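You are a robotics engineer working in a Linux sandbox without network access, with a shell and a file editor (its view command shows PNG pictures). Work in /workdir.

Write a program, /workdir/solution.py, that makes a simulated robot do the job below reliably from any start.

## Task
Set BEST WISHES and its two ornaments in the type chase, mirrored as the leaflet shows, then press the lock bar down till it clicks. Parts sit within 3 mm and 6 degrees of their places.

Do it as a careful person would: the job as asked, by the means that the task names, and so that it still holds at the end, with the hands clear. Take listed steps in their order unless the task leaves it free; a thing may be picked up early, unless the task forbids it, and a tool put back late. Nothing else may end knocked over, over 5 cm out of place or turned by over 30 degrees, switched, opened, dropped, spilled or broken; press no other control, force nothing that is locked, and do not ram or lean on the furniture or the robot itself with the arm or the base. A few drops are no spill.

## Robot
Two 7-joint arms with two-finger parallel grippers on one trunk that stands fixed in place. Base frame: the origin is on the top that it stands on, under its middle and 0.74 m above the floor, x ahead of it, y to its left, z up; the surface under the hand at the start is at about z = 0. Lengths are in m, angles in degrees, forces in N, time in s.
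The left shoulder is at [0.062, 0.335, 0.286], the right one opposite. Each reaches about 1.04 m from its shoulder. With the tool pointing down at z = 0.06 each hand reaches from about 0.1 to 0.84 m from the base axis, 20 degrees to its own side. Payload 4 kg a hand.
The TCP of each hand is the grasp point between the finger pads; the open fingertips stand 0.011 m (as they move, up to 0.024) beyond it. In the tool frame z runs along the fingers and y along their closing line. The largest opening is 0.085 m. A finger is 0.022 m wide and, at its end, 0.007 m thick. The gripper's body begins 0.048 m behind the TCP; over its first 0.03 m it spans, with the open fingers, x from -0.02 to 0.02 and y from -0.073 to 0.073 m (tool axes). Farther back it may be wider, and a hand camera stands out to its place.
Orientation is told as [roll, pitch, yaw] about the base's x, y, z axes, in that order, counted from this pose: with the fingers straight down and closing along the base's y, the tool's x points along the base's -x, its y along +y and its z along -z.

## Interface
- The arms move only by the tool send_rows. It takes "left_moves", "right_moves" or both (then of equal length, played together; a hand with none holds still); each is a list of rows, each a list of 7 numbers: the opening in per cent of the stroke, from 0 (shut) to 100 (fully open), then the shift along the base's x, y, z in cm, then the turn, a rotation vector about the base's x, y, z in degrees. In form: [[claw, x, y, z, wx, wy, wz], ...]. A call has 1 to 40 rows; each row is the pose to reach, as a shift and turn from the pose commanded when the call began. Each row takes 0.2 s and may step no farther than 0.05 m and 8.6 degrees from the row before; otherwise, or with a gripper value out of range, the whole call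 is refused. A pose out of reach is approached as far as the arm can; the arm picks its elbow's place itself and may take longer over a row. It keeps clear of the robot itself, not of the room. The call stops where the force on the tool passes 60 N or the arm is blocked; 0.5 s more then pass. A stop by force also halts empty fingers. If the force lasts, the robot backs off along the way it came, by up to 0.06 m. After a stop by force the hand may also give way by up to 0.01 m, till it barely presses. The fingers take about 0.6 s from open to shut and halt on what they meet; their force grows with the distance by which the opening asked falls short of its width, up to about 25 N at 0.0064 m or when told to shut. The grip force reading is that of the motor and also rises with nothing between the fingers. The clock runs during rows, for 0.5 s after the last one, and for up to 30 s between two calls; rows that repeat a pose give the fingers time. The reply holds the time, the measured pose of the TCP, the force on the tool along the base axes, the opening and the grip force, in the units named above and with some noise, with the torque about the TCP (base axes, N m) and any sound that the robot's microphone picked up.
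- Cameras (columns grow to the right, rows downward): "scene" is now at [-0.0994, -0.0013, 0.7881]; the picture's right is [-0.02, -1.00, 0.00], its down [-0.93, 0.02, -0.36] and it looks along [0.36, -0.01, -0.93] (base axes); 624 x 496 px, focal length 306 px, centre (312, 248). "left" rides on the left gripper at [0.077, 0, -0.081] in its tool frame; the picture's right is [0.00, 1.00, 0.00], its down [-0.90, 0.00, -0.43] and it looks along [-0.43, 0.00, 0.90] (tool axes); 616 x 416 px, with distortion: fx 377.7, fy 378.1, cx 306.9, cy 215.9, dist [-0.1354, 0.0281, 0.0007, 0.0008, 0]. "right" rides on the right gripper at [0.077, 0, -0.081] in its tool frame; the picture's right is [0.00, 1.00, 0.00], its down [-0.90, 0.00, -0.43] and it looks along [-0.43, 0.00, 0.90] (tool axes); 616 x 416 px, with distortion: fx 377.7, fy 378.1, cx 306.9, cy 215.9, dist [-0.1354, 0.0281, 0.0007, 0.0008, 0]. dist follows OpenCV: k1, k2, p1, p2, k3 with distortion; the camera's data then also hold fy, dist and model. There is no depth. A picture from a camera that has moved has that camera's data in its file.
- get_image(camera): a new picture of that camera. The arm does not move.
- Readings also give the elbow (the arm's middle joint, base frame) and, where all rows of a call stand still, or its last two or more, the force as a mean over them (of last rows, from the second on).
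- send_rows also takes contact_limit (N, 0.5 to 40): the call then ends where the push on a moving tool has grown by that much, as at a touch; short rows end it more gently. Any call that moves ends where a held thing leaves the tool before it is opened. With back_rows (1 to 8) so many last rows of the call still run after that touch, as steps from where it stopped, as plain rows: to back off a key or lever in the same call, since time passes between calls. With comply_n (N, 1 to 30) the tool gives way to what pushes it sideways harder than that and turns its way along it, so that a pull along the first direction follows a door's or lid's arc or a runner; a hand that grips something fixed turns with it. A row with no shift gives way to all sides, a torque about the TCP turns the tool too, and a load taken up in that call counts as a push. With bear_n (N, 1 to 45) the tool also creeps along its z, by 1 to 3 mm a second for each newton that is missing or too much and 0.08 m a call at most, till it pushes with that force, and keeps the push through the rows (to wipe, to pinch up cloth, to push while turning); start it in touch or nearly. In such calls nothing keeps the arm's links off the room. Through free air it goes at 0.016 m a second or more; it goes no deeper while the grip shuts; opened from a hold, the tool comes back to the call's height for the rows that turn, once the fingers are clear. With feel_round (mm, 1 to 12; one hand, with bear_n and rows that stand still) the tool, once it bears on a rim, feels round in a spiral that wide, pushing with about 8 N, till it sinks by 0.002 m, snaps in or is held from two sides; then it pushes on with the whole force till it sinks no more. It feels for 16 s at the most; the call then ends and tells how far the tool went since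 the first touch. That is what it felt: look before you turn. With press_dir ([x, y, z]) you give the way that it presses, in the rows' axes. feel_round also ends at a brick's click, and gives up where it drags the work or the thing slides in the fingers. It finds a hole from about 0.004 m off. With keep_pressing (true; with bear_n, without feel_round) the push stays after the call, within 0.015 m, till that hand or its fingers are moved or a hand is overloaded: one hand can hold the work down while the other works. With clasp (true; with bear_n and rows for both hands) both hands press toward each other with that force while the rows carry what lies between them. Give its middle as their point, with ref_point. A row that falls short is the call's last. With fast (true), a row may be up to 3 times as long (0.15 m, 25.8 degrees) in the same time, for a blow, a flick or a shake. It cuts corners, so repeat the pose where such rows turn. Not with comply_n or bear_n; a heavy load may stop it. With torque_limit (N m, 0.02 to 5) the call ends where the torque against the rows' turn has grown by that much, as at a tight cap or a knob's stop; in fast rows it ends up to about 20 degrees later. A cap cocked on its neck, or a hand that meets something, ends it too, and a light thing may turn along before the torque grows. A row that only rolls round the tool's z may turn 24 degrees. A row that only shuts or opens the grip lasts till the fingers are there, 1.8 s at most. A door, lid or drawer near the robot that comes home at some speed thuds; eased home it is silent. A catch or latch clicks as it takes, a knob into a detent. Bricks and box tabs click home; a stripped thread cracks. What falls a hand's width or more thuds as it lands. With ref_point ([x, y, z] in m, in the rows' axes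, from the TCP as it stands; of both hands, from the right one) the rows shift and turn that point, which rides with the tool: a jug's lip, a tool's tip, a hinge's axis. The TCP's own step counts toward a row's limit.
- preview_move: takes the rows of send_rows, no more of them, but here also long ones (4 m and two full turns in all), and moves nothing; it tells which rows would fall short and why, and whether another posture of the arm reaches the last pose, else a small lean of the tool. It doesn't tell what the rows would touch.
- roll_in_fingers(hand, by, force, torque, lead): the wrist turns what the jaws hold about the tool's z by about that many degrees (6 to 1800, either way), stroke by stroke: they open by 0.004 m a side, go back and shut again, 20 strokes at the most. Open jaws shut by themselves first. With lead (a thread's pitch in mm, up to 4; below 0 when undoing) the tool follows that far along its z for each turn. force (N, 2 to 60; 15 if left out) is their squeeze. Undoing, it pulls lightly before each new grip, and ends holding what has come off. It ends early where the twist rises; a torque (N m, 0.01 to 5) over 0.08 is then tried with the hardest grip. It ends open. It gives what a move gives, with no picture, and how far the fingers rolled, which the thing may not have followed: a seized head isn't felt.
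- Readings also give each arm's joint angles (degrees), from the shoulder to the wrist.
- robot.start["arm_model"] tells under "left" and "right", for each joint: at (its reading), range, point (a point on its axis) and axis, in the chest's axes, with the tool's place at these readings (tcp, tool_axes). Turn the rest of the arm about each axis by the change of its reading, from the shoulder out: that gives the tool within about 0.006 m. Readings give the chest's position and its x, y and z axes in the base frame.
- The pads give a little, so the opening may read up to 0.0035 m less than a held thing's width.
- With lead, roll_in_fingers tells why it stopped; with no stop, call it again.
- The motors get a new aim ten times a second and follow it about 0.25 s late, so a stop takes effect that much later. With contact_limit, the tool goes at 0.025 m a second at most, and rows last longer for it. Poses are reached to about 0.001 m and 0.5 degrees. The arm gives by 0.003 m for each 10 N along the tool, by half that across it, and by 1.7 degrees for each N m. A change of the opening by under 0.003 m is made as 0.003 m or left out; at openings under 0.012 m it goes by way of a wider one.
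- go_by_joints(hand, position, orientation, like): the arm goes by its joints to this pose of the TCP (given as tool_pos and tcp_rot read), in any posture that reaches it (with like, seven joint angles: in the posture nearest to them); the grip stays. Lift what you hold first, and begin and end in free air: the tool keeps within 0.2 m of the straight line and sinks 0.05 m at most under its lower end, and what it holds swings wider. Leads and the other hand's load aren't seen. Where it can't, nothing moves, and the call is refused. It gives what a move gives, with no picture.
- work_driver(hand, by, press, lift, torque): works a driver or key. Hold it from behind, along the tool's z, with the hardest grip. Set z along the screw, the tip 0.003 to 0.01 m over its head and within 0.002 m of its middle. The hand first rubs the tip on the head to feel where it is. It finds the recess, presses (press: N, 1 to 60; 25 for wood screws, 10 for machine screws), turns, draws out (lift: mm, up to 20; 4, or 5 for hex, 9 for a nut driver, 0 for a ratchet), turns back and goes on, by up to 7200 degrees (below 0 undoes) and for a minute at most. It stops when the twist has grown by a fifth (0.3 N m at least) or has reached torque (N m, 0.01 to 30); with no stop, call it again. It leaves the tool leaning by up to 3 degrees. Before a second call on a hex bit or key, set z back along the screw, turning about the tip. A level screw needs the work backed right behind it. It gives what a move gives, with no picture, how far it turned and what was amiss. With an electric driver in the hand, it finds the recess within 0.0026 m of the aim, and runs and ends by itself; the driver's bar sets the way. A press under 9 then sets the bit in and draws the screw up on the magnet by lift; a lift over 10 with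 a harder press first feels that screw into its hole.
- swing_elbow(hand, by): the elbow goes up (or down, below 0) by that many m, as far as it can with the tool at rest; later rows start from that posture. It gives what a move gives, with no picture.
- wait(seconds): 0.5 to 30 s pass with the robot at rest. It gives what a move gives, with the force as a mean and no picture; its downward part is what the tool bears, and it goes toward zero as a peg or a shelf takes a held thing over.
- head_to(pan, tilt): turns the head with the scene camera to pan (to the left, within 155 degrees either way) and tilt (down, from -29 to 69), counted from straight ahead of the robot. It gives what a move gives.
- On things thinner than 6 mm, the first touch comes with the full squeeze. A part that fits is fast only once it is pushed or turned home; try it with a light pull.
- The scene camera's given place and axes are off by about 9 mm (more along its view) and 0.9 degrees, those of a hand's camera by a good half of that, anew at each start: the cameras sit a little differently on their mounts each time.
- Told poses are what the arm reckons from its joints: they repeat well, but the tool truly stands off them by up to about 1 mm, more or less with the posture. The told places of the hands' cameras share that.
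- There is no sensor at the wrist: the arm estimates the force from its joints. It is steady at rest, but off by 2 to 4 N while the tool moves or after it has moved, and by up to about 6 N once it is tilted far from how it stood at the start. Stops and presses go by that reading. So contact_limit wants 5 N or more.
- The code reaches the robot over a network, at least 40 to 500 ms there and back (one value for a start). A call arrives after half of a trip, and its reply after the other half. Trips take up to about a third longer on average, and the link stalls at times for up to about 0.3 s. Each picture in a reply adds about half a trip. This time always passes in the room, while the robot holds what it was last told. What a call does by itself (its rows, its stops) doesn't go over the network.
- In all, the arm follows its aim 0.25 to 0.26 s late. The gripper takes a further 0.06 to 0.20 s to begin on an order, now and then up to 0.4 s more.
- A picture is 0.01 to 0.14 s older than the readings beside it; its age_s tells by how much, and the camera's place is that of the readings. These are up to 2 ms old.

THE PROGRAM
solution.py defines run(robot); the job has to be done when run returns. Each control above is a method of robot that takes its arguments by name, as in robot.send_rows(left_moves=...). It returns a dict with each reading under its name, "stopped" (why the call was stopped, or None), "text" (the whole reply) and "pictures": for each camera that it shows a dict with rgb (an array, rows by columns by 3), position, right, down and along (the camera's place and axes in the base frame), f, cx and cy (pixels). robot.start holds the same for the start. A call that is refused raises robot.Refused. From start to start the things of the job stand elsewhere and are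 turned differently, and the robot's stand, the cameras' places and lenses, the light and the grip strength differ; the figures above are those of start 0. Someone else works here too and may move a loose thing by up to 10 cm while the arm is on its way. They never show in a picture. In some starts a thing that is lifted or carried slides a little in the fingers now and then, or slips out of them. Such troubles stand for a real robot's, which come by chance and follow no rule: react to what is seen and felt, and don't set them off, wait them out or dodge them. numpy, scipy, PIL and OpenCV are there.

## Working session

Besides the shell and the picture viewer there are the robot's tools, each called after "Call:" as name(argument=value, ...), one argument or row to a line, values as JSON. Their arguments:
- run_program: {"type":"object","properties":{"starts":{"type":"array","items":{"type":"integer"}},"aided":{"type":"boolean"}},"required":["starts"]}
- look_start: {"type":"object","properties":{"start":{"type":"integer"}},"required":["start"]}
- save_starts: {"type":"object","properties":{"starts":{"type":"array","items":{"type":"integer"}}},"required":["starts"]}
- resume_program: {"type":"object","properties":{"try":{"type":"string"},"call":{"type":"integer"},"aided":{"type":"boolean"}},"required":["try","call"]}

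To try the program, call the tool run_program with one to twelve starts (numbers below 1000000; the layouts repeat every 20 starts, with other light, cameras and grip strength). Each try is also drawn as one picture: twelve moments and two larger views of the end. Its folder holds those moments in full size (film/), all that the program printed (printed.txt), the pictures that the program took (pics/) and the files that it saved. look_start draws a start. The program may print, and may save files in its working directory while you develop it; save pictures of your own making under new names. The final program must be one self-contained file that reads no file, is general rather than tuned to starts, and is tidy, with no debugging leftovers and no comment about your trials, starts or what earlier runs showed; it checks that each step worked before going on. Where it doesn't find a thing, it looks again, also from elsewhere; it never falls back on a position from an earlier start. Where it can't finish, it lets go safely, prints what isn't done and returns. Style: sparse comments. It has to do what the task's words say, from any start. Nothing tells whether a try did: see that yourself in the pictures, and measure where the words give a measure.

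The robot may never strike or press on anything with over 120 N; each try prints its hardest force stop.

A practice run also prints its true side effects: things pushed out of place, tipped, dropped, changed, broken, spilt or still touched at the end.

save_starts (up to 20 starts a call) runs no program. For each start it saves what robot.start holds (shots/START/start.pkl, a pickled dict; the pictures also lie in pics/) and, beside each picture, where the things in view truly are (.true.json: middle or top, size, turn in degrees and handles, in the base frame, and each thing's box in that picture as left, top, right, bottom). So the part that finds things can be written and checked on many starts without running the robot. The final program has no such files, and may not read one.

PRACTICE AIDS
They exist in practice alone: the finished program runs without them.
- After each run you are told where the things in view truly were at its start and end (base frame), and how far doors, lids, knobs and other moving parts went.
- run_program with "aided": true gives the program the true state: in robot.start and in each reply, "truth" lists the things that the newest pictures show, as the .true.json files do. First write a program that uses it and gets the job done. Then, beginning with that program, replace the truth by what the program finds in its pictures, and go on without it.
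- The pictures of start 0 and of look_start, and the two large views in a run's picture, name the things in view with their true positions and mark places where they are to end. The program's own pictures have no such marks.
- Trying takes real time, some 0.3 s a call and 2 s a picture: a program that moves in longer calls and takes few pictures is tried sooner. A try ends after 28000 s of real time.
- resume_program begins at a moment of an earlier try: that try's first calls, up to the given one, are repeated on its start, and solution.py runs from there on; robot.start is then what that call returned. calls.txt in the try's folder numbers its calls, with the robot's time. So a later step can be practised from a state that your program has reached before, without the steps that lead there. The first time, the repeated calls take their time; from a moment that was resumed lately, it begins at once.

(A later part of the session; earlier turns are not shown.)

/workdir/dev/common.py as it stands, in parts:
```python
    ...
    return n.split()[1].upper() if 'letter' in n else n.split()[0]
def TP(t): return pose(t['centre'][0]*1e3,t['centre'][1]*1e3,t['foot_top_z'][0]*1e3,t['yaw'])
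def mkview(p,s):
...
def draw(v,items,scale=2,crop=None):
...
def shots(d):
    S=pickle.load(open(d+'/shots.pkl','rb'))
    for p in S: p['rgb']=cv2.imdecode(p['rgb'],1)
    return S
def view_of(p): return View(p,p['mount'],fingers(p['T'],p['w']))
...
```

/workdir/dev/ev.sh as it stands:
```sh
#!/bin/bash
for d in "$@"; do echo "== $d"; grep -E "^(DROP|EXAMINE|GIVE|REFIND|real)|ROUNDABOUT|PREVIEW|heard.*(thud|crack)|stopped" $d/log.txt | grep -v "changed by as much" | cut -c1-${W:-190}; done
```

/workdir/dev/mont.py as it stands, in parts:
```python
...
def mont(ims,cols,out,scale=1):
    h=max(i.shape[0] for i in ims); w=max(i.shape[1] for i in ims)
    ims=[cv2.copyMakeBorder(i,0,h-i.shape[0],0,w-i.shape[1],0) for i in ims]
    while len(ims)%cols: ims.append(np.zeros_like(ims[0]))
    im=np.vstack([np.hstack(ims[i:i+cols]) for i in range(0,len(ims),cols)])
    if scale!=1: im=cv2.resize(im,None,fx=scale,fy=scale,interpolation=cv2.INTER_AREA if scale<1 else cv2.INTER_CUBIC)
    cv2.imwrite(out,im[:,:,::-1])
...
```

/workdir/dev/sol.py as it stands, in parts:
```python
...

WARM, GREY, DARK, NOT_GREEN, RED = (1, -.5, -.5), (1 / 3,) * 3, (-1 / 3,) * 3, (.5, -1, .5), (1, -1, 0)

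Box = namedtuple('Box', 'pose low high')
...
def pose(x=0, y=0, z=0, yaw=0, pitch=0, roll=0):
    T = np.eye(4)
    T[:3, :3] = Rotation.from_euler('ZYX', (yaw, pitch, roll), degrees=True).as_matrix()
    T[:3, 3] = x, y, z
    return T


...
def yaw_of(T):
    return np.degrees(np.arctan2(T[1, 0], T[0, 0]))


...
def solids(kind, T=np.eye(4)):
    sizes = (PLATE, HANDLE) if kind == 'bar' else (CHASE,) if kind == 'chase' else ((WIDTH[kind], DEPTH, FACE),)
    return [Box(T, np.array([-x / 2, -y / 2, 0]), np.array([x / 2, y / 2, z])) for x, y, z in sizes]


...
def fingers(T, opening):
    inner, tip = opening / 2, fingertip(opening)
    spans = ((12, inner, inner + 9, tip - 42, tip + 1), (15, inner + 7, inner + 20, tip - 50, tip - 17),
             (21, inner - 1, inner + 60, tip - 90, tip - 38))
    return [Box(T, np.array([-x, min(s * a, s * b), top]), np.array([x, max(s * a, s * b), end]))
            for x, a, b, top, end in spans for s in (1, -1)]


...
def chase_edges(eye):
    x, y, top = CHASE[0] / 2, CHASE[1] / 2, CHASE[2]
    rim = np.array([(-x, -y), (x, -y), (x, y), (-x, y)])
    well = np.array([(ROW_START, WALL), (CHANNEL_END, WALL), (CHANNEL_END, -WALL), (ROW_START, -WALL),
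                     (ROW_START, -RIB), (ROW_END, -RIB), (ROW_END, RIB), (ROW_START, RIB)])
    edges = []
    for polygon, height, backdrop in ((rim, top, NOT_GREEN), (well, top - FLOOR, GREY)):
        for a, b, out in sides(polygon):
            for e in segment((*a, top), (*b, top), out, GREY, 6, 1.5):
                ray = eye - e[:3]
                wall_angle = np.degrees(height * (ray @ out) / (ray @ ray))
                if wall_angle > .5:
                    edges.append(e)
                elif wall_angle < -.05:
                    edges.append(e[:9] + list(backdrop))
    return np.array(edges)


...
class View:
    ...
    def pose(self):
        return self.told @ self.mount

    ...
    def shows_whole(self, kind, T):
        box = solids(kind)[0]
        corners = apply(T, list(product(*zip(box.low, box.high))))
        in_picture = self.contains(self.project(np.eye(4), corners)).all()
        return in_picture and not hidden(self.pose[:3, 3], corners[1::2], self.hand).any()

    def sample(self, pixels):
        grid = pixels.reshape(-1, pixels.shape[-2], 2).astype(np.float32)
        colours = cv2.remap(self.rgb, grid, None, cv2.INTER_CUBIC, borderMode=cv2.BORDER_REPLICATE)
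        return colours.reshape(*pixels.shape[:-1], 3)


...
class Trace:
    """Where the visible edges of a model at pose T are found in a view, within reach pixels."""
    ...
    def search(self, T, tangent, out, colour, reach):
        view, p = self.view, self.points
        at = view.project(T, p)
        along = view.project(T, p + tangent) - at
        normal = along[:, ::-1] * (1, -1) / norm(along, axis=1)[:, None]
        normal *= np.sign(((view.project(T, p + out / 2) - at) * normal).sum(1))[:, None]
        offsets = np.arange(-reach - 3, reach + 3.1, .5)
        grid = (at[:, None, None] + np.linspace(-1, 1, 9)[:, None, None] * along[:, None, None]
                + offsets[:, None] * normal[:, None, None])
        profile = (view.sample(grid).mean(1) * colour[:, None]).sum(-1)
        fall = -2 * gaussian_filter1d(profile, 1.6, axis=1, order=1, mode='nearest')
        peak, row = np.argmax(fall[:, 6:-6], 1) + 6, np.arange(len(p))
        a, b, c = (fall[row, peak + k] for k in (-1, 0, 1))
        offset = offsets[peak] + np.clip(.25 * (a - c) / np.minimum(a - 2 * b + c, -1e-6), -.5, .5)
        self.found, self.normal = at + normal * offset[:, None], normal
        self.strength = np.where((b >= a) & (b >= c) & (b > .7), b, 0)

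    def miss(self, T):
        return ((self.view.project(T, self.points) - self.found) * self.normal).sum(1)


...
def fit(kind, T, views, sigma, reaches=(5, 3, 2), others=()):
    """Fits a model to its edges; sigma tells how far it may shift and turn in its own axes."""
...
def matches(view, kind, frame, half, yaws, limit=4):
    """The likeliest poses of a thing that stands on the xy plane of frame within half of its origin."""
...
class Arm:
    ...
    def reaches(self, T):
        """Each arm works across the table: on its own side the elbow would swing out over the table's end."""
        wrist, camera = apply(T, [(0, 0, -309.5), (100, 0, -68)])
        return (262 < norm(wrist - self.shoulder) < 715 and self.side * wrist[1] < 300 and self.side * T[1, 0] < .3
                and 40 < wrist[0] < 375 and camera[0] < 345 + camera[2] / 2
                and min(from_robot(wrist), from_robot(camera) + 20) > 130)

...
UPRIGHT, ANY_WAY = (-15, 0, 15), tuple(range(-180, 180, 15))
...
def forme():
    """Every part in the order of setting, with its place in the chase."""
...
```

```bash
cd /workdir; W=200 dev/ev.sh runs/013_start17; grep -n "TRUTH type chase" runs/013_start17/log.txt; tail -62 runs/013_start17/log.txt | cut -c1-200
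```

```text
== runs/013_start17
DROP T (313.6 169.6 51.0|-90.4 t10.3)
EXAMINE 33 T [262.7 225.9  15. ] 4 views (260.7 236.7 9.1|62.9 t90.0) mid [262.  225.3   9.1] score 2.16 agree 0.89
PLAN right span 25.0 opening 36.0 ROUNDABOUT (261.3 231.2 29.4|96.6 t0.0) -> (230.0 -13.7 29.4|90.0 t0.0) part (230.0 -8.2 9.1|0.0 t90.0)
EXAMINE 39 T [230.2 -20.   15. ] 4 views (230.3 -29.7 9.5|56.4 t90.0) mid [230.4 -18.2   9.5] score 2.32 agree 0.84
PLAN right span 25.0 opening 41.0 ROUNDABOUT (230.4 -6.1 30.6|89.7 t30.0) -> (180.0 172.9 28.4|90.0 t50.0) part (180.0 189.5 1.5|-90.0 t10.0)
DROP B (284.2 184.1 42.7|-90.0 t0.1)
EXAMINE 59 B [260.2 226.3  15. ] 4 views (259.8 214.1 10.4|-12.9 t90.0) mid [261.1 225.5  10.4] score 2.06 agree 0.89
PLAN right span 25.0 opening 41.0 ROUNDABOUT (261.7 231.5 38.7|83.5 t0.0) -> (230.0 -11.7 38.5|90.0 t0.0) part (230.0 -29.2 10.2|-90.0 t90.0)
EXAMINE 65 B [230.  -18.8  15. ] 4 views (230.0 -28.8 10.6|87.7 t90.0) mid [230.1 -17.3  10.6] score 2.35 agree 0.90
PLAN right span 25.0 opening 41.0 ROUNDABOUT (230.1 -5.2 31.6|89.7 t30.0) -> (180.0 172.9 28.6|90.0 t50.0) part (180.0 189.5 1.7|-90.0 t10.0)
DROP daisy (288.4 -74.4 43.0|-90.3 t0.1)
DROP E (273.7 -181.6 51.0|-88.3 t24.9)
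EXAMINE 87 E [ 229.7 -205.6   15. ] 4 views (237.8 -199.3 12.8|-158.7 t90.0) mid [ 229.4 -207.1   12.8] score 2.50 agree 0.96
PLAN left span 23.0 opening 39.0 ROUNDABOUT (229.4 -207.1 37.2|-47.3 t0.0) -> (229.7 -17.7 33.1|-165.0 t0.0) part (232.7 -28.8 8.7|150.0 t90.0)
EXAMINE 93 E [231.7 -18.3  15. ] 4 views (233.5 -29.2 8.8|-25.6 t90.0) mid [230.4 -18.1   8.8] score 2.28 agree 0.83
PLAN right span 25.0 opening 41.0 ROUNDABOUT (227.1 -6.4 29.9|105.6 t30.0) -> (180.0 172.9 28.4|90.0 t50.0) part (180.0 189.5 1.5|-90.0 t10.0)
REFIND_CHASE
DROP H (266.3 129.2 51.0|-92.7 t25.0)
EXAMINE 109 H [257.2 102.5  15. ] 4 views (257.2 106.5 17.6|-96.3 t39.4) mid [264.4 105.7  26.5] score 2.17 agree 0.88
   PREVIEW right (267.8 105.5 46.6|-6.3 t9.4) (189.9 188.7 29.2|165.0 t30.0) row 1, 2, 3, 4, 5 (row 1: joint 6, 7 at its end (1 is at the shoulder)
PLAN right span 22.0 opening 30.0 ROUNDABOUT (267.8 105.5 46.6|173.7 t9.4) -> (189.9 194.0 29.2|15.0 t30.0) part (180.0 191.3 0.0|105.0 t0.0)
REFIND_CHASE
REFIND_CHASE
REFIND_CHASE
GIVE_UP
real 514.8789863586426
18:   TRUTH type chase [294. 123.  10.] foot 0.0 yaw -94.0 tilt 0
   788 let_go<set_part (207.1 199.0 59.8|14.6 t30.0) n4 e [-0.  -0.   0.2] F [-3.5  1.5 -3.8] w30.8 
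SEEK H
   792 look_down_on<seek<h (180.2 141.3 170.4|89.9 t17.9) n14 e [-0.1 -0.4  0.4] F [-1.2  4.2 -0.7] w85.2 
   pic 114 look_down_on<seek<h
   TRUTH letter h block [180. 191.  12.] foot 0.0 yaw 104.0 tilt 0
SURVEY H(178.4 188.5 2.6|-76.0 t0.0)0.98
PLAN right span 25.0 opening 41.0
PICK H(178.4 188.5 2.6|-76.0 t0.0)
   799 pick<h<set_part (179.4 182.9 64.5|104.2 t4.0) n5 e [-0.4 -0.2 -0.5] F [0.9 1.1 0.4] w41.6 
   pic 115 pick<h<set_part
   fit pick<h<set_part H (178.4 189.0 0.8|-76.1 t0.0) agree 0.88/52
   800 pick<h<set_part (180.6 184.9 57.6|104.1 t4.1) n2 e [1.  0.9 0.4] F [-2.1  1.3  2.9] w41.6 
   802 pick<h<set_part (178.8 185.0 36.3|103.6 t4.1) n7 e [-0.5 -0.4 -0.9] F [-1.8  1.2  1. ] w41.6 
   804 grip<pick<h (178.8 185.2 36.8|103.6 t4.1) n1 e [0.  0.2 0.5] F [-1.6  1.2  1.4] w25.2 
   805 pick<h<set_part (178.7 185.3 79.3|103.6 t4.1) n4 e [-0.1  0.1  0.3] F [-2.2  1.  -2.3] w25.2 
   807 align<insert<set_part (269.9 134.5 78.7|85.9 t3.9) n6 e [ 0.3 -0.6 -0.3] F [-2.1  1.5 -0.7] w25.2 
   pic 116 align<insert<set_part
   TRUTH letter h block [272. 140.  54.] foot 42.0 yaw 86.0 tilt 1
   fit in_hand<h<align H (269.9 137.5 42.2|-93.9 t1.4) agree 0.72/46
IN_HAND change (0.6 -0.2 -0.4|-0.1 t1.2)
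   fit track_chase<align<insert chase (291.3 120.4 0.1|-93.9 t0.0) agree 0.62/60
REFIND_CHASE
   810 look_down_on<refind_chase<h (291.2 70.8 169.5|89.8 t18.2) n5 e [-0.3  0.3 -0.5] F [-1.7  1.1  0.6] w25.2 
   pic 117 look_down_on<refind_chase<h
   TRUTH letter h block [293.  82. 147.] foot 133.0 yaw 90.0 tilt 13
   fit search_chase<refind_chase<h chase (291.2 120.9 0.0|-93.9 t0.1) agree 0.57/108
   812 look_down_on<refind_chase<h (291.4 160.3 170.2|90.2 t18.0) n4 e [-0.1 -0.2  0.2] F [-1.   0.8  1.1] w25.2 
   pic 118 look_down_on<refind_chase<h
   TRUTH letter h block [293. 172. 147.] foot 133.0 yaw 90.0 tilt 13
   fit search_chase<refind_chase<h chase (291.1 120.8 -0.0|-93.9 t0.0) agree 0.71/45
   814 align<insert<set_part (269.9 134.8 78.9|85.7 t5.3) n5 e [ 0.6 -0.3 -0.5] F [-1.   0.7  1.2] w25.2 
   pic 119 align<insert<set_part
   fit in_hand<h<align H (270.1 138.3 42.1|-94.2 t0.3) agree 0.65/52
IN_HAND change (0.4 0.3 -0.4|-0.1 t0.1)
   fit track_chase<align<insert chase (291.4 120.3 0.1|-93.9 t0.0) agree 0.61/57
REFIND_CHASE
   816 look_down_on<refind_chase<h (290.7 71.2 170.9|89.9 t17.8) n5 e [-0.4  0.4  0.9] F [-1.3  1.7  1.4] w25.2 
   pic 120 look_down_on<refind_chase<h
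   fit search_chase<refind_chase<h chase (291.2 120.6 0.0|-93.9 t0.0) agree 0.58/108
   818 look_down_on<refind_chase<h (290.7 160.5 169.9|90.1 t18.2) n4 e [-0.4 -0.3 -0.1] F [0.4 1.1 0.5] w25.2 
   pic 121 look_down_on<refind_chase<h
   fit search_chase<refind_chase<h chase (290.9 120.9 -0.0|-93.9 t0.1) agree 0.70/43
   820 align<insert<set_part (269.2 136.1 79.5|86.1 t5.3) n5 e [ 0.4  0.4 -0.3] F [-3.2  0.   2.3] w25.2 
   pic 122 align<insert<set_part
   fit in_hand<h<align H (269.5 139.4 42.7|-93.8 t0.2) agree 0.62/52
IN_HAND change (0.2 -0.1 -0.0|-0.0 t0.1)
   fit track_chase<align<insert chase (291.3 120.4 -0.0|-93.9 t0.0) agree 0.61/57
REFIND_CHASE
   823 look_down_on<refind_chase<h (290.9 70.6 170.1|89.8 t17.7) n5 e [ 0.  -0.3  0.1] F [-1.9  2.   0.5] w25.2 
   pic 123 look_down_on<refind_chase<h
   fit search_chase<refind_chase<h chase (291.2 120.3 0.1|-93.9 t0.0) agree 0.59/109
   825 look_down_on<refind_chase<h (290.7 161.8 170.3|89.8 t17.9) n4 e [-0.2  0.9  0.3] F [0.  0.5 0.3] w25.2 
   pic 124 look_down_on<refind_chase<h
   fit search_chase<refind_chase<h chase (290.9 120.7 -0.0|-93.9 t0.0) agree 0.71/45
GIVE_UP
   826 give_up<h (291.1 161.4 210.5|90.3 t18.0) n2 e [ 0.4 -0.4  0.2] F [-0.2  0.2  1.3] w24.8 
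   829 put_down<give_up<h (178.3 185.5 48.2|103.2 t4.4) n11 e [-0.4  0.3 -0.6] F [-1.2  1.   1.2] w24.8 
   831 put_down<give_up<h (179.0 185.1 36.6|103.7 t4.2) n6 e [ 0.2 -0.1  1.8] F [-2.6  2.3  5. ] w24.8 
   832 grip<let_go<give_up (179.0 185.0 34.7|103.7 t3.7) n1 e [-0.  -0.1 -1.9] F [-1.9  1.4  1.1] w33.5 
   834 let_go<give_up<h (179.4 182.4 70.0|103.6 t3.8) n4 e [-0.2 -0.4  0.4] F [-0.3  2.3  0.4] w33.5 
   835 use<give_up<h (179.2 182.1 150.3|103.7 t3.7) n3 e [-0.2 -0.3  0.3] F [-1.8  1.  -0.1] w33.5 
real 514.8789863586426
```

```bash
cd /workdir; grep -E "fit (track|search)_chase" runs/013_start17/log.txt | awk '{printf "%s ", $NF}'; echo; grep ELBOW runs/013_start*/log.txt | cut -c6-200; cat > dev/t17.py <<'E'
from common import *
S=shots('/workdir/runs/013_start17'); C=pose(291.2,120.6,0,-93.9)
seated=[b for k,p in forme()[:8] for b in solids(k,C@p)]
ims=[draw(view_of(S[k]),[('chase',fit('chase',C,[view_of(S[k])],(3,3,1,.3,.3,2),(4,3,2),seated).pose,seated)],1) for k in (116,117,118,5)]
mont(ims,2,'o.png')
E
cd dev; python t17.py
```

```text
1.00/140 0.78/140 0.79/156 0.76/67 0.81/77 0.78/74 0.81/80 0.94/50 0.82/82 0.81/68 0.84/77 0.76/71 0.81/75 0.76/74 0.79/89 0.79/76 0.81/106 0.76/83 0.92/50 0.78/86 0.80/83 0.80/95 0.76/80 0.79/78 0.81/93 0.72/46 0.74/39 0.70/40 0.00/0 1.00/55 0.65/60 0.54/127 0.68/59 0.70/54 0.70/43 0.70/54 0.74/122 0.62/60 0.57/108 0.71/45 0.61/57 0.58/108 0.70/43 0.61/57 0.59/109 0.71/45 
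013_start1/log.txt:   ELBOW left [332.1 505.1 555.9] (286.8 127.6 117.7|-91.4 t21.8) [-30.6  51.  -90.6 142.6  79.5  42.4 -25. ]
013_start1/log.txt:   ELBOW left [312.9 557.  534.1] (293.0 155.7 169.2|-90.2 t17.9) [ -39.7   54.7 -104.3  132.4   55.5   58.1   -3. ]
013_start1/log.txt:   ELBOW left [312.9 557.  534.1] (292.9 155.6 169.3|-90.1 t17.9) [ -39.7   54.6 -104.2  132.4   55.4   58.1   -3. ]
013_start10/log.txt:   ELBOW right [ 143.2 -523.1  650.2] (329.8 -269.6 359.6|179.9 t0.2) [110.9 -30.7  60.9 102.9  26.4  92.7 127.6]
013_start10/log.txt:   ELBOW right [192.9  63.9 352.9] (279.2 380.1 79.5|92.6 t3.1) [72.1 80.7  3.8  2.3 -4.9 94.  20.5]
013_start10/log.txt:   ELBOW right [ 412.  -505.1  437. ] (284.7 -36.9 40.2|104.8 t50.1) [-25.3  69.7 -53.7 133.4   5.6   0.2  94.1]
013_start10/log.txt:   ELBOW right [ 416.9 -505.   425. ] (284.9 -37.1 29.6|104.8 t50.1) [-25.   71.3 -52.5 133.    6.6  -0.7  94.7]
013_start10/log.txt:   ELBOW right [ 416.9 -505.   425. ] (284.8 -37.1 29.5|104.8 t50.1) [-25.   71.3 -52.5 133.    6.6  -0.7  94.7]
013_start10/log.txt:   ELBOW right [ 388.2 -537.1  449. ] (291.9 -63.5 51.9|104.8 t50.1) [-31.1  67.9 -55.1 133.2   6.9   5.9  94.5]
013_start18/log.txt:   ELBOW right [ 404.  -496.9  462. ] (240.4 -72.4 41.9|119.5 t49.9) [-24.8  65.9 -49.  132.4  -8.6  14.5 119. ]
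013_start18/log.txt:   ELBOW right [ 410.1 -496.9  449.8] (241.9 -72.4 30.9|119.5 t50.0) [-24.4  67.6 -48.  131.8  -7.6  13.7 119.5]
013_start18/log.txt:   ELBOW right [ 410.1 -496.9  449.8] (241.9 -72.4 30.9|119.5 t50.0) [-24.4  67.6 -48.  131.8  -7.6  13.7 119.5]
013_start18/log.txt:   ELBOW right [ 382.2 -519.2  480.1] (255.4 -95.8 53.7|119.5 t49.9) [-29.3  63.2 -49.1 130.6  -7.1  21.2 119.2]
```

View /workdir/dev/o.png

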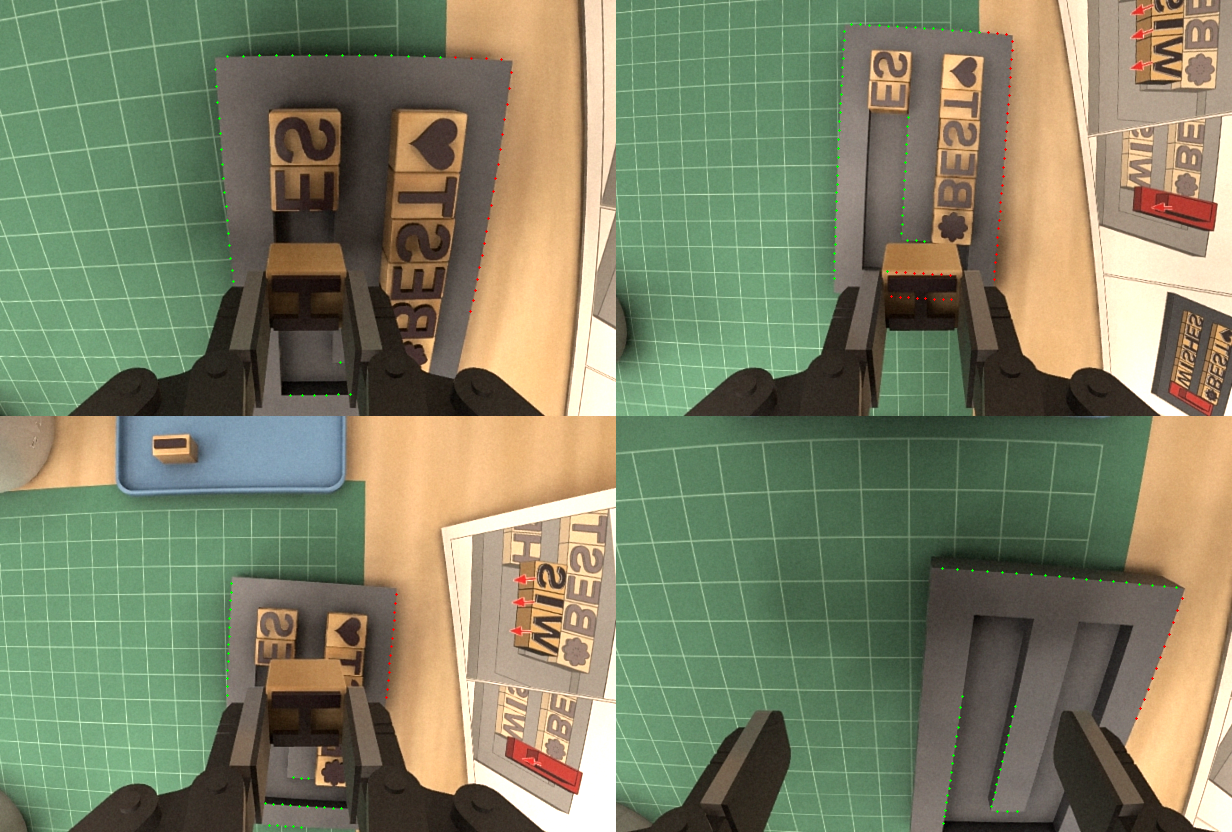

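```bash
cd /workdir; cp dev/sol.py dev/sol_old.py; python - <<'E'
def sub(f,a,b):
    s=open(f).read(); assert s.count(a)==1,(f,a,s.count(a)); open(f,'w').write(s.replace(a,b))
V,D,A,G,J=['src/'+n for n in('c_vision.py','d_strays.py','e_arm.py','f_grasps.py','g_job.py')]
sub(V,'''WARM, GREY, DARK, NOT_GREEN, RED = (1, -.5, -.5), (1 / 3,) * 3, (-1 / 3,) * 3, (.5, -1, .5), (1, -1, 0)
''','''# What falls off across an edge; UNTINTED is a grey thing before a backdrop of any colour.
WARM, GREY, DARK, RED, UNTINTED = (1, -.5, -.5), (1 / 3,) * 3, (-1 / 3,) * 3, (1, -1, 0), (0, 0, 0)
''')
sub(V,'(rim, top, NOT_GREEN)','(rim, top, UNTINTED)')
sub(V,'''        profile = (view.sample(grid).mean(1) * colour[:, None]).sum(-1)
''','''        colours = view.sample(grid).mean(1)
        tint = colours[:, -6:].mean(1) @ (np.eye(3) - 1 / 3)
        colour = np.where(colour.any(1)[:, None], colour, -1.3 * tint / (norm(tint, axis=1)[:, None] + 2))
        profile = (colours * colour[:, None]).sum(-1)
''')
sub(A,'and 40 < wrist[0] < 375 and camera[0] < 345 + camera[2] / 2','and 40 < wrist[0] < 265 + .5 * wrist[2] and camera[0] < 340 + .7 * camera[2]')
E
dev/build.sh; cat > dev/t18.py <<'E'
from common import *
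import sol_old,re,glob
for d in sorted(glob.glob('/workdir/runs/013_start*')):
    S=shots(d); k=None; n=0; R=[]
    for l in open(d+'/log.txt'):
        m=re.match(r'   pic (\d+)',l)
        if m: k=int(m[1])
        if l.startswith('   placed'): n+=1
        m=re.search(r'fit track_chase<align\S* chase \((\S+) (\S+) \S+\|(\S+) ',l)
        if m:
            C=pose(float(m[1]),float(m[2]),0,float(m[3])); p=S[k]
            oth=[b for kk,pl in forme()[:n] for b in solids(kk,C@pl)]+solids('W',p['T']@pose(z=35,roll=180))
            a=fit('chase',C,[view_of(p)],(3,3,1,.3,.3,2),(4,3,2),oth); b=sol_old.fit('chase',C,[sol_old.View(p,p['mount'],fingers(p['T'],p['w']))],(3,3,1,.3,.3,2),(4,3,2),oth)
            X=inv(b.pose)@a.pose; R.append([a.agree,b.agree,*X[:3,3],yaw_of(X)])
    R=np.array(R); print(d[-8:],'min',R[:,:2].min(0),'mean',R.mean(0),'max',np.abs(R[:,2:]).max(0))
E
cat > dev/t19.py <<'E'
from common import *
import glob
for d in sorted(glob.glob('/workdir/runs/013_start*')):
    S=shots(d); out=[]
    for p in [p for p in S if p['name'].startswith('look_down_on')][:9]:
        v=view_of(p)
        for t in p['truth']:
            if t['name']=='letter s block' and t['tilt']<2 and t['foot_top_z'][0]<.006 and v.shows_whole('S',TP(t)):
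                r=[]
                for yaw in (0,180):
                    m=matches(v,'S',TP(t)@pose(yaw=yaw),8,UPRIGHT,1)
                    if not m: break
                    f=fit('S',m[0][1],[v],(4,4,6,0,0,8),(4,3,2)); tr=Trace(v,'S',f.pose,2)
                    r.append((m[0][0],f.agree,np.average(np.minimum(tr.miss(f.pose)**2,1),weights=tr.weight)**.5))
                else: out.append(np.subtract(*r))
    out=np.array(out); print(d[-8:],len(out),'mean',out.mean(0),'wrong',(out*(1,1,-1)<0).mean(0))
E
cd dev; python t18.py; python t19.py; grep -n -A14 "^DROP S" ../runs/013_start16/log.txt | grep -E "SURVEY|TRUTH|PLAN"; grep -E "^(SURVEY|PLAN|PICK|SEEK)|TRUTH letter s|PREVIEW" ../runs/013_start16/log.txt | sed -n 10,36p | cut -c1-170
```

```text
3_start1 min [0.95 0.95] mean [ 1.    1.   -0.   -0.    0.02  0.  ] max [0.02 0.02 0.04 0.01]
_start10 min [0.95 0.95] mean [ 0.99  0.99 -0.   -0.    0.01 -0.  ] max [0.02 0.02 0.03 0.01]
_start15 min [0.92 0.92] mean [ 0.99  0.99 -0.   -0.    0.01 -0.  ] max [0.02 0.02 0.03 0.02]
_start16 min [0.97 0.97] mean [ 1.  1. -0. -0.  0.  0.] max [0.01 0.01 0.02 0.01]
_start17 min [0.97 0.61] mean [ 1.    0.74  0.01 -0.03 -0.05  0.  ] max [0.17 0.09 0.16 0.03]
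_start18 min [0.96 0.98] mean [ 1.    1.    0.   -0.    0.01 -0.  ] max [0.04 0.02 0.03 0.02]
3_start1 5 mean [ 0.08  0.1  -0.21] wrong [0. 0. 0.]
_start10 6 mean [ 0.05  0.06 -0.24] wrong [0. 0. 0.]
_start15 4 mean [ 0.07  0.09 -0.2 ] wrong [0. 0. 0.]
_start16 8 mean [ 0.05  0.1  -0.34] wrong [0. 0. 0.]
_start17 4 mean [ 0.07  0.1  -0.28] wrong [0. 0. 0.]
_start18 4 mean [ 0.05  0.11 -0.26] wrong [0. 0. 0.]
133-   TRUTH letter s block [245. -43.  12.] foot 0.0 yaw -116.0 tilt 0
134-SURVEY S(245.9 -42.2 0.5|63.9 t0.0)0.91
135-PLAN left span 18.9 opening 34.9 ROUNDABOUT (245.9 -42.2 32.6|-26.1 t0.0) -> (230.0 -68.4 32.1|-165.0 t0.0) part (230.0 -68.4 0.0|-75.0 t0.0)
PICK T(256.6 308.1 3.9|-90.1 t0.0)
PLAN left span 25.0 opening 41.0
PICK S(258.4 -278.7 3.6|-91.5 t0.0)
SEEK S
   TRUTH letter s block [245. -43.  12.] foot 0.0 yaw -116.0 tilt 0
SURVEY S(245.9 -42.2 0.5|63.9 t0.0)0.91
PLAN left span 18.9 opening 34.9 ROUNDABOUT (245.9 -42.2 32.6|-26.1 t0.0) -> (230.0 -68.4 32.1|-165.0 t0.0) part (230.0 -68.4 0.0|-75.0 t0.0)
PICK S(245.9 -42.2 0.5|63.9 t0.0)
SEEK S
   TRUTH letter s block [231. -68.  12.] foot 0.0 yaw 105.0 tilt 0
SURVEY S(231.5 -68.1 2.0|104.9 t0.0)1.00
PLAN left span 18.9 opening 34.9 ROUNDABOUT (231.5 -68.1 34.1|14.9 t0.0) -> (180.0 -68.4 32.1|-165.0 t0.0) part (180.0 -68.4 0.0|-75.0 t0.0)
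PICK S(231.5 -68.1 2.0|104.9 t0.0)
SEEK S
   TRUTH letter s block [189. -80.  12.] foot 0.0 yaw -119.0 tilt 0
SURVEY S(189.4 -80.0 0.4|-119.1 t0.0)0.98
   PREVIEW left (187.7 -83.1 36.2|-119.1 t0.0) (287.8 117.4 45.8|-91.5 t0.0) row 1, 2, 3 (row 1: the arm would meet the robot's body; short by 0.02
PLAN right span 25.0 opening 41.0
PICK S(189.4 -80.0 0.4|-119.1 t0.0)
   TRUTH letter s block [287. 113.  54.] foot 43.0 yaw -91.0 tilt 1
   TRUTH letter s block [287. 113.  35.] foot 24.0 yaw -91.0 tilt 1
   TRUTH letter s block [287. 120.  22.] foot 10.0 yaw -91.0 tilt 0
PLAN right span 25.0 opening 41.0
PICK E(327.0 254.1 3.0|-90.1 t0.0)
PLAN right span 25.0 opening 41.0
PICK B(256.6 362.2 5.5|-89.8 t0.0)
PLAN right span 25.0 opening 41.0
```

```bash
cd /workdir; sed -n 150,172p runs/013_start16/log.txt | cut -c1-330; grep -c "out of reach" runs/013_start*/log.txt;  grep -h "out of reach" runs/013_start*/log.txt | cut -c1-260
```

```text
   pic 31 look_down_on<seek<h
   TRUTH letter s block [231. -68.  12.] foot 0.0 yaw 105.0 tilt 0
SURVEY S(231.5 -68.1 2.0|104.9 t0.0)1.00
PLAN left span 18.9 opening 34.9 ROUNDABOUT (231.5 -68.1 34.1|14.9 t0.0) -> (180.0 -68.4 32.1|-165.0 t0.0) part (180.0 -68.4 0.0|-75.0 t0.0)
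PICK S(231.5 -68.1 2.0|104.9 t0.0)
   225 pick<h<set_part (231.8 -67.9 59.6|14.9 t0.0) n17 e [ 0.3  0.2 -0.4] F [ 0.2  0.6 -0.1] w34.7 
   pic 32 pick<h<set_part
   fit pick<h<set_part S (232.1 -68.1 1.3|105.1 t0.0) agree 0.92/64
   226 pick<h<set_part (231.8 -68.3 53.4|14.8 t0.1) n2 e [-0.3 -0.2  0.1] F [1.1 1.  0.2] w34.7 
   228 pick<h<set_part (232.1 -68.3 33.5|15.4 t0.1) n7 e [ 0.  -0.2  0.2] F [0.4 2.2 0.6] w34.7 
   230 grip<pick<h (232.0 -68.3 33.7|15.4 t0.1) n1 e [-0.1 -0.   0.2] F [0.2 2.3 0.8] w18.8 
   232 pick<h<set_part (232.3 -68.2 104.1|15.3 t0.1) n6 e [0.3 0.1 0.4] F [ 0.3  1.5 -1.1] w18.8 
   236 put_down<set_part (192.5 -68.9 102.0|149.8 t0.2) n28 e [12.5 -0.4 58. ] F [1.6 1.  0. ] w18.8 ["left hand out of reach, approached as far as the arm can: row 19 (row 19: the arm would meet the robot's body;"]
   237 put_down<set_part (192.6 -69.0 102.1|149.7 t0.2) n26 e [12.6 -0.5 72.1] F [1.6 1.1 0.1] w18.8 ["left hand out of reach, approached as far as the arm can: row 2 (row 2: the arm would meet the robot's body; s"]
   239 grip<let_go<set_part (192.6 -69.0 102.1|150.1 t0.2) n1 e [ 0. -0.  0.] F [1.5 1.3 0.3] w28.0 
   240 let_go<set_part (192.7 -69.4 103.2|150.1 t0.2) n4 e [  0.2  -0.5 -33.9] F [1.8 1.5 0.2] w28.0 ["left hand out of reach, approached as far as the arm can: row 1 (row 1: the arm would meet the robot's body; s"]
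SEEK S
   241 look_down_on<seek<h (192.7 -69.4 103.1|150.1 t0.2) n18 e [  0.  -50.4 -66.9] F [1.7 1.5 0.2] w85.1 ["left hand out of reach, approached as far as the arm can: row 1 (row 1: the arm would meet the robot's body; s"]
   pic 33 look_down_on<seek<h
   TRUTH letter s block [189. -80.  12.] foot 0.0 yaw -119.0 tilt 0
SURVEY S(189.4 -80.0 0.4|-119.1 t0.0)0.98
   PREVIEW left (187.7 -83.1 36.2|-119.1 t0.0) (287.8 117.4 45.8|-91.5 t0.0) row 1, 2, 3 (row 1: the arm would meet the robot's body; short by 0.02
   248 use<plan<h (192.7 -69.4 103.1|150.1 t0.2) n3 e [  0.    0.  -46.9] F [1.7 1.5 0.3] w85.1 ["left hand out of reach, approached as far as the arm can: row 1 (row 1: the arm would meet the robot's body; s"]
runs/013_start1/log.txt:1
runs/013_start10/log.txt:3
runs/013_start15/log.txt:1
runs/013_start16/log.txt:6
runs/013_start17/log.txt:0
runs/013_start18/log.txt:0
   167 set_part (311.3 212.7 84.7|-91.2 t21.9) n5 e [ 2.3  5.2 -0.5] F [ 2.5 -0.6 -0.8] w25.0 ['left hand out of reach, approached as far as the arm can: row 4 (row 4: joint 4 at its end (1 is at the should']
   98 set_part (266.3 -129.1 81.5|90.4 t13.0) n5 e [ 6.3  4.  -1.8] F [ 0.  -1.3  1.7] w24.8 ['right hand out of reach, approached as far as the arm can: row 3 (row 3: joint 4 at its end (1 is at the shoul']
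   262 set_part (192.4 381.6 82.9|94.7 t14.1) n5 e [ 5.4 24.5 -1.9] F [ 0.7 -0.5  0.2] w24.8 ['right hand out of reach, approached as far as the arm can: row 3 (row 3: the arm would meet the other arm; sho']
   346 set_part (279.2 380.1 79.5|92.6 t3.1) n3 e [-3.3 -9.3 -0.4] F [ 0.3 -1.9  1.2] w24.8 ['right hand out of reach, approached as far as the arm can: row 2 (row 2: joint 4 at its end (1 is at the shoul']
   433 examine<seek<h (122.4 219.4 92.5|43.0 t4.4) n8 e [  0.7 -14.4   0. ] F [ 1.4  0.7 -0.9] w85.2 ["right hand out of reach, approached as far as the arm can: row 7 (row 7: the arm would meet the robot's body; "]
   236 put_down<set_part (192.5 -68.9 102.0|149.8 t0.2) n28 e [12.5 -0.4 58. ] F [1.6 1.  0. ] w18.8 ["left hand out of reach, approached as far as the arm can: row 19 (row 19: the arm would meet the robot's body;"]
   237 put_down<set_part (192.6 -69.0 102.1|149.7 t0.2) n26 e [12.6 -0.5 72.1] F [1.6 1.1 0.1] w18.8 ["left hand out of reach, approached as far as the arm can: row 2 (row 2: the arm would meet the robot's body; s"]
   240 let_go<set_part (192.7 -69.4 103.2|150.1 t0.2) n4 e [  0.2  -0.5 -33.9] F [1.8 1.5 0.2] w28.0 ["left hand out of reach, approached as far as the arm can: row 1 (row 1: the arm would meet the robot's body; s"]
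   241 look_down_on<seek<h (192.7 -69.4 103.1|150.1 t0.2) n18 e [  0.  -50.4 -66.9] F [1.7 1.5 0.2] w85.1 ["left hand out of reach, approached as far as the arm can: row 1 (row 1: the arm would meet the robot's body; s"]
   248 use<plan<h (192.7 -69.4 103.1|150.1 t0.2) n3 e [  0.    0.  -46.9] F [1.7 1.5 0.3] w85.1 ["left hand out of reach, approached as far as the arm can: row 1 (row 1: the arm would meet the robot's body; s"]
   345 set_part (316.8 -193.7 81.7|89.3 t12.9) n5 e [ 11.6 -35.1  -2.1] F [0.5 1.5 0.6] w25.2 ['right hand out of reach, approached as far as the arm can: row 3 (row 3: joint 4 at its end (1 is at the shoul']
```

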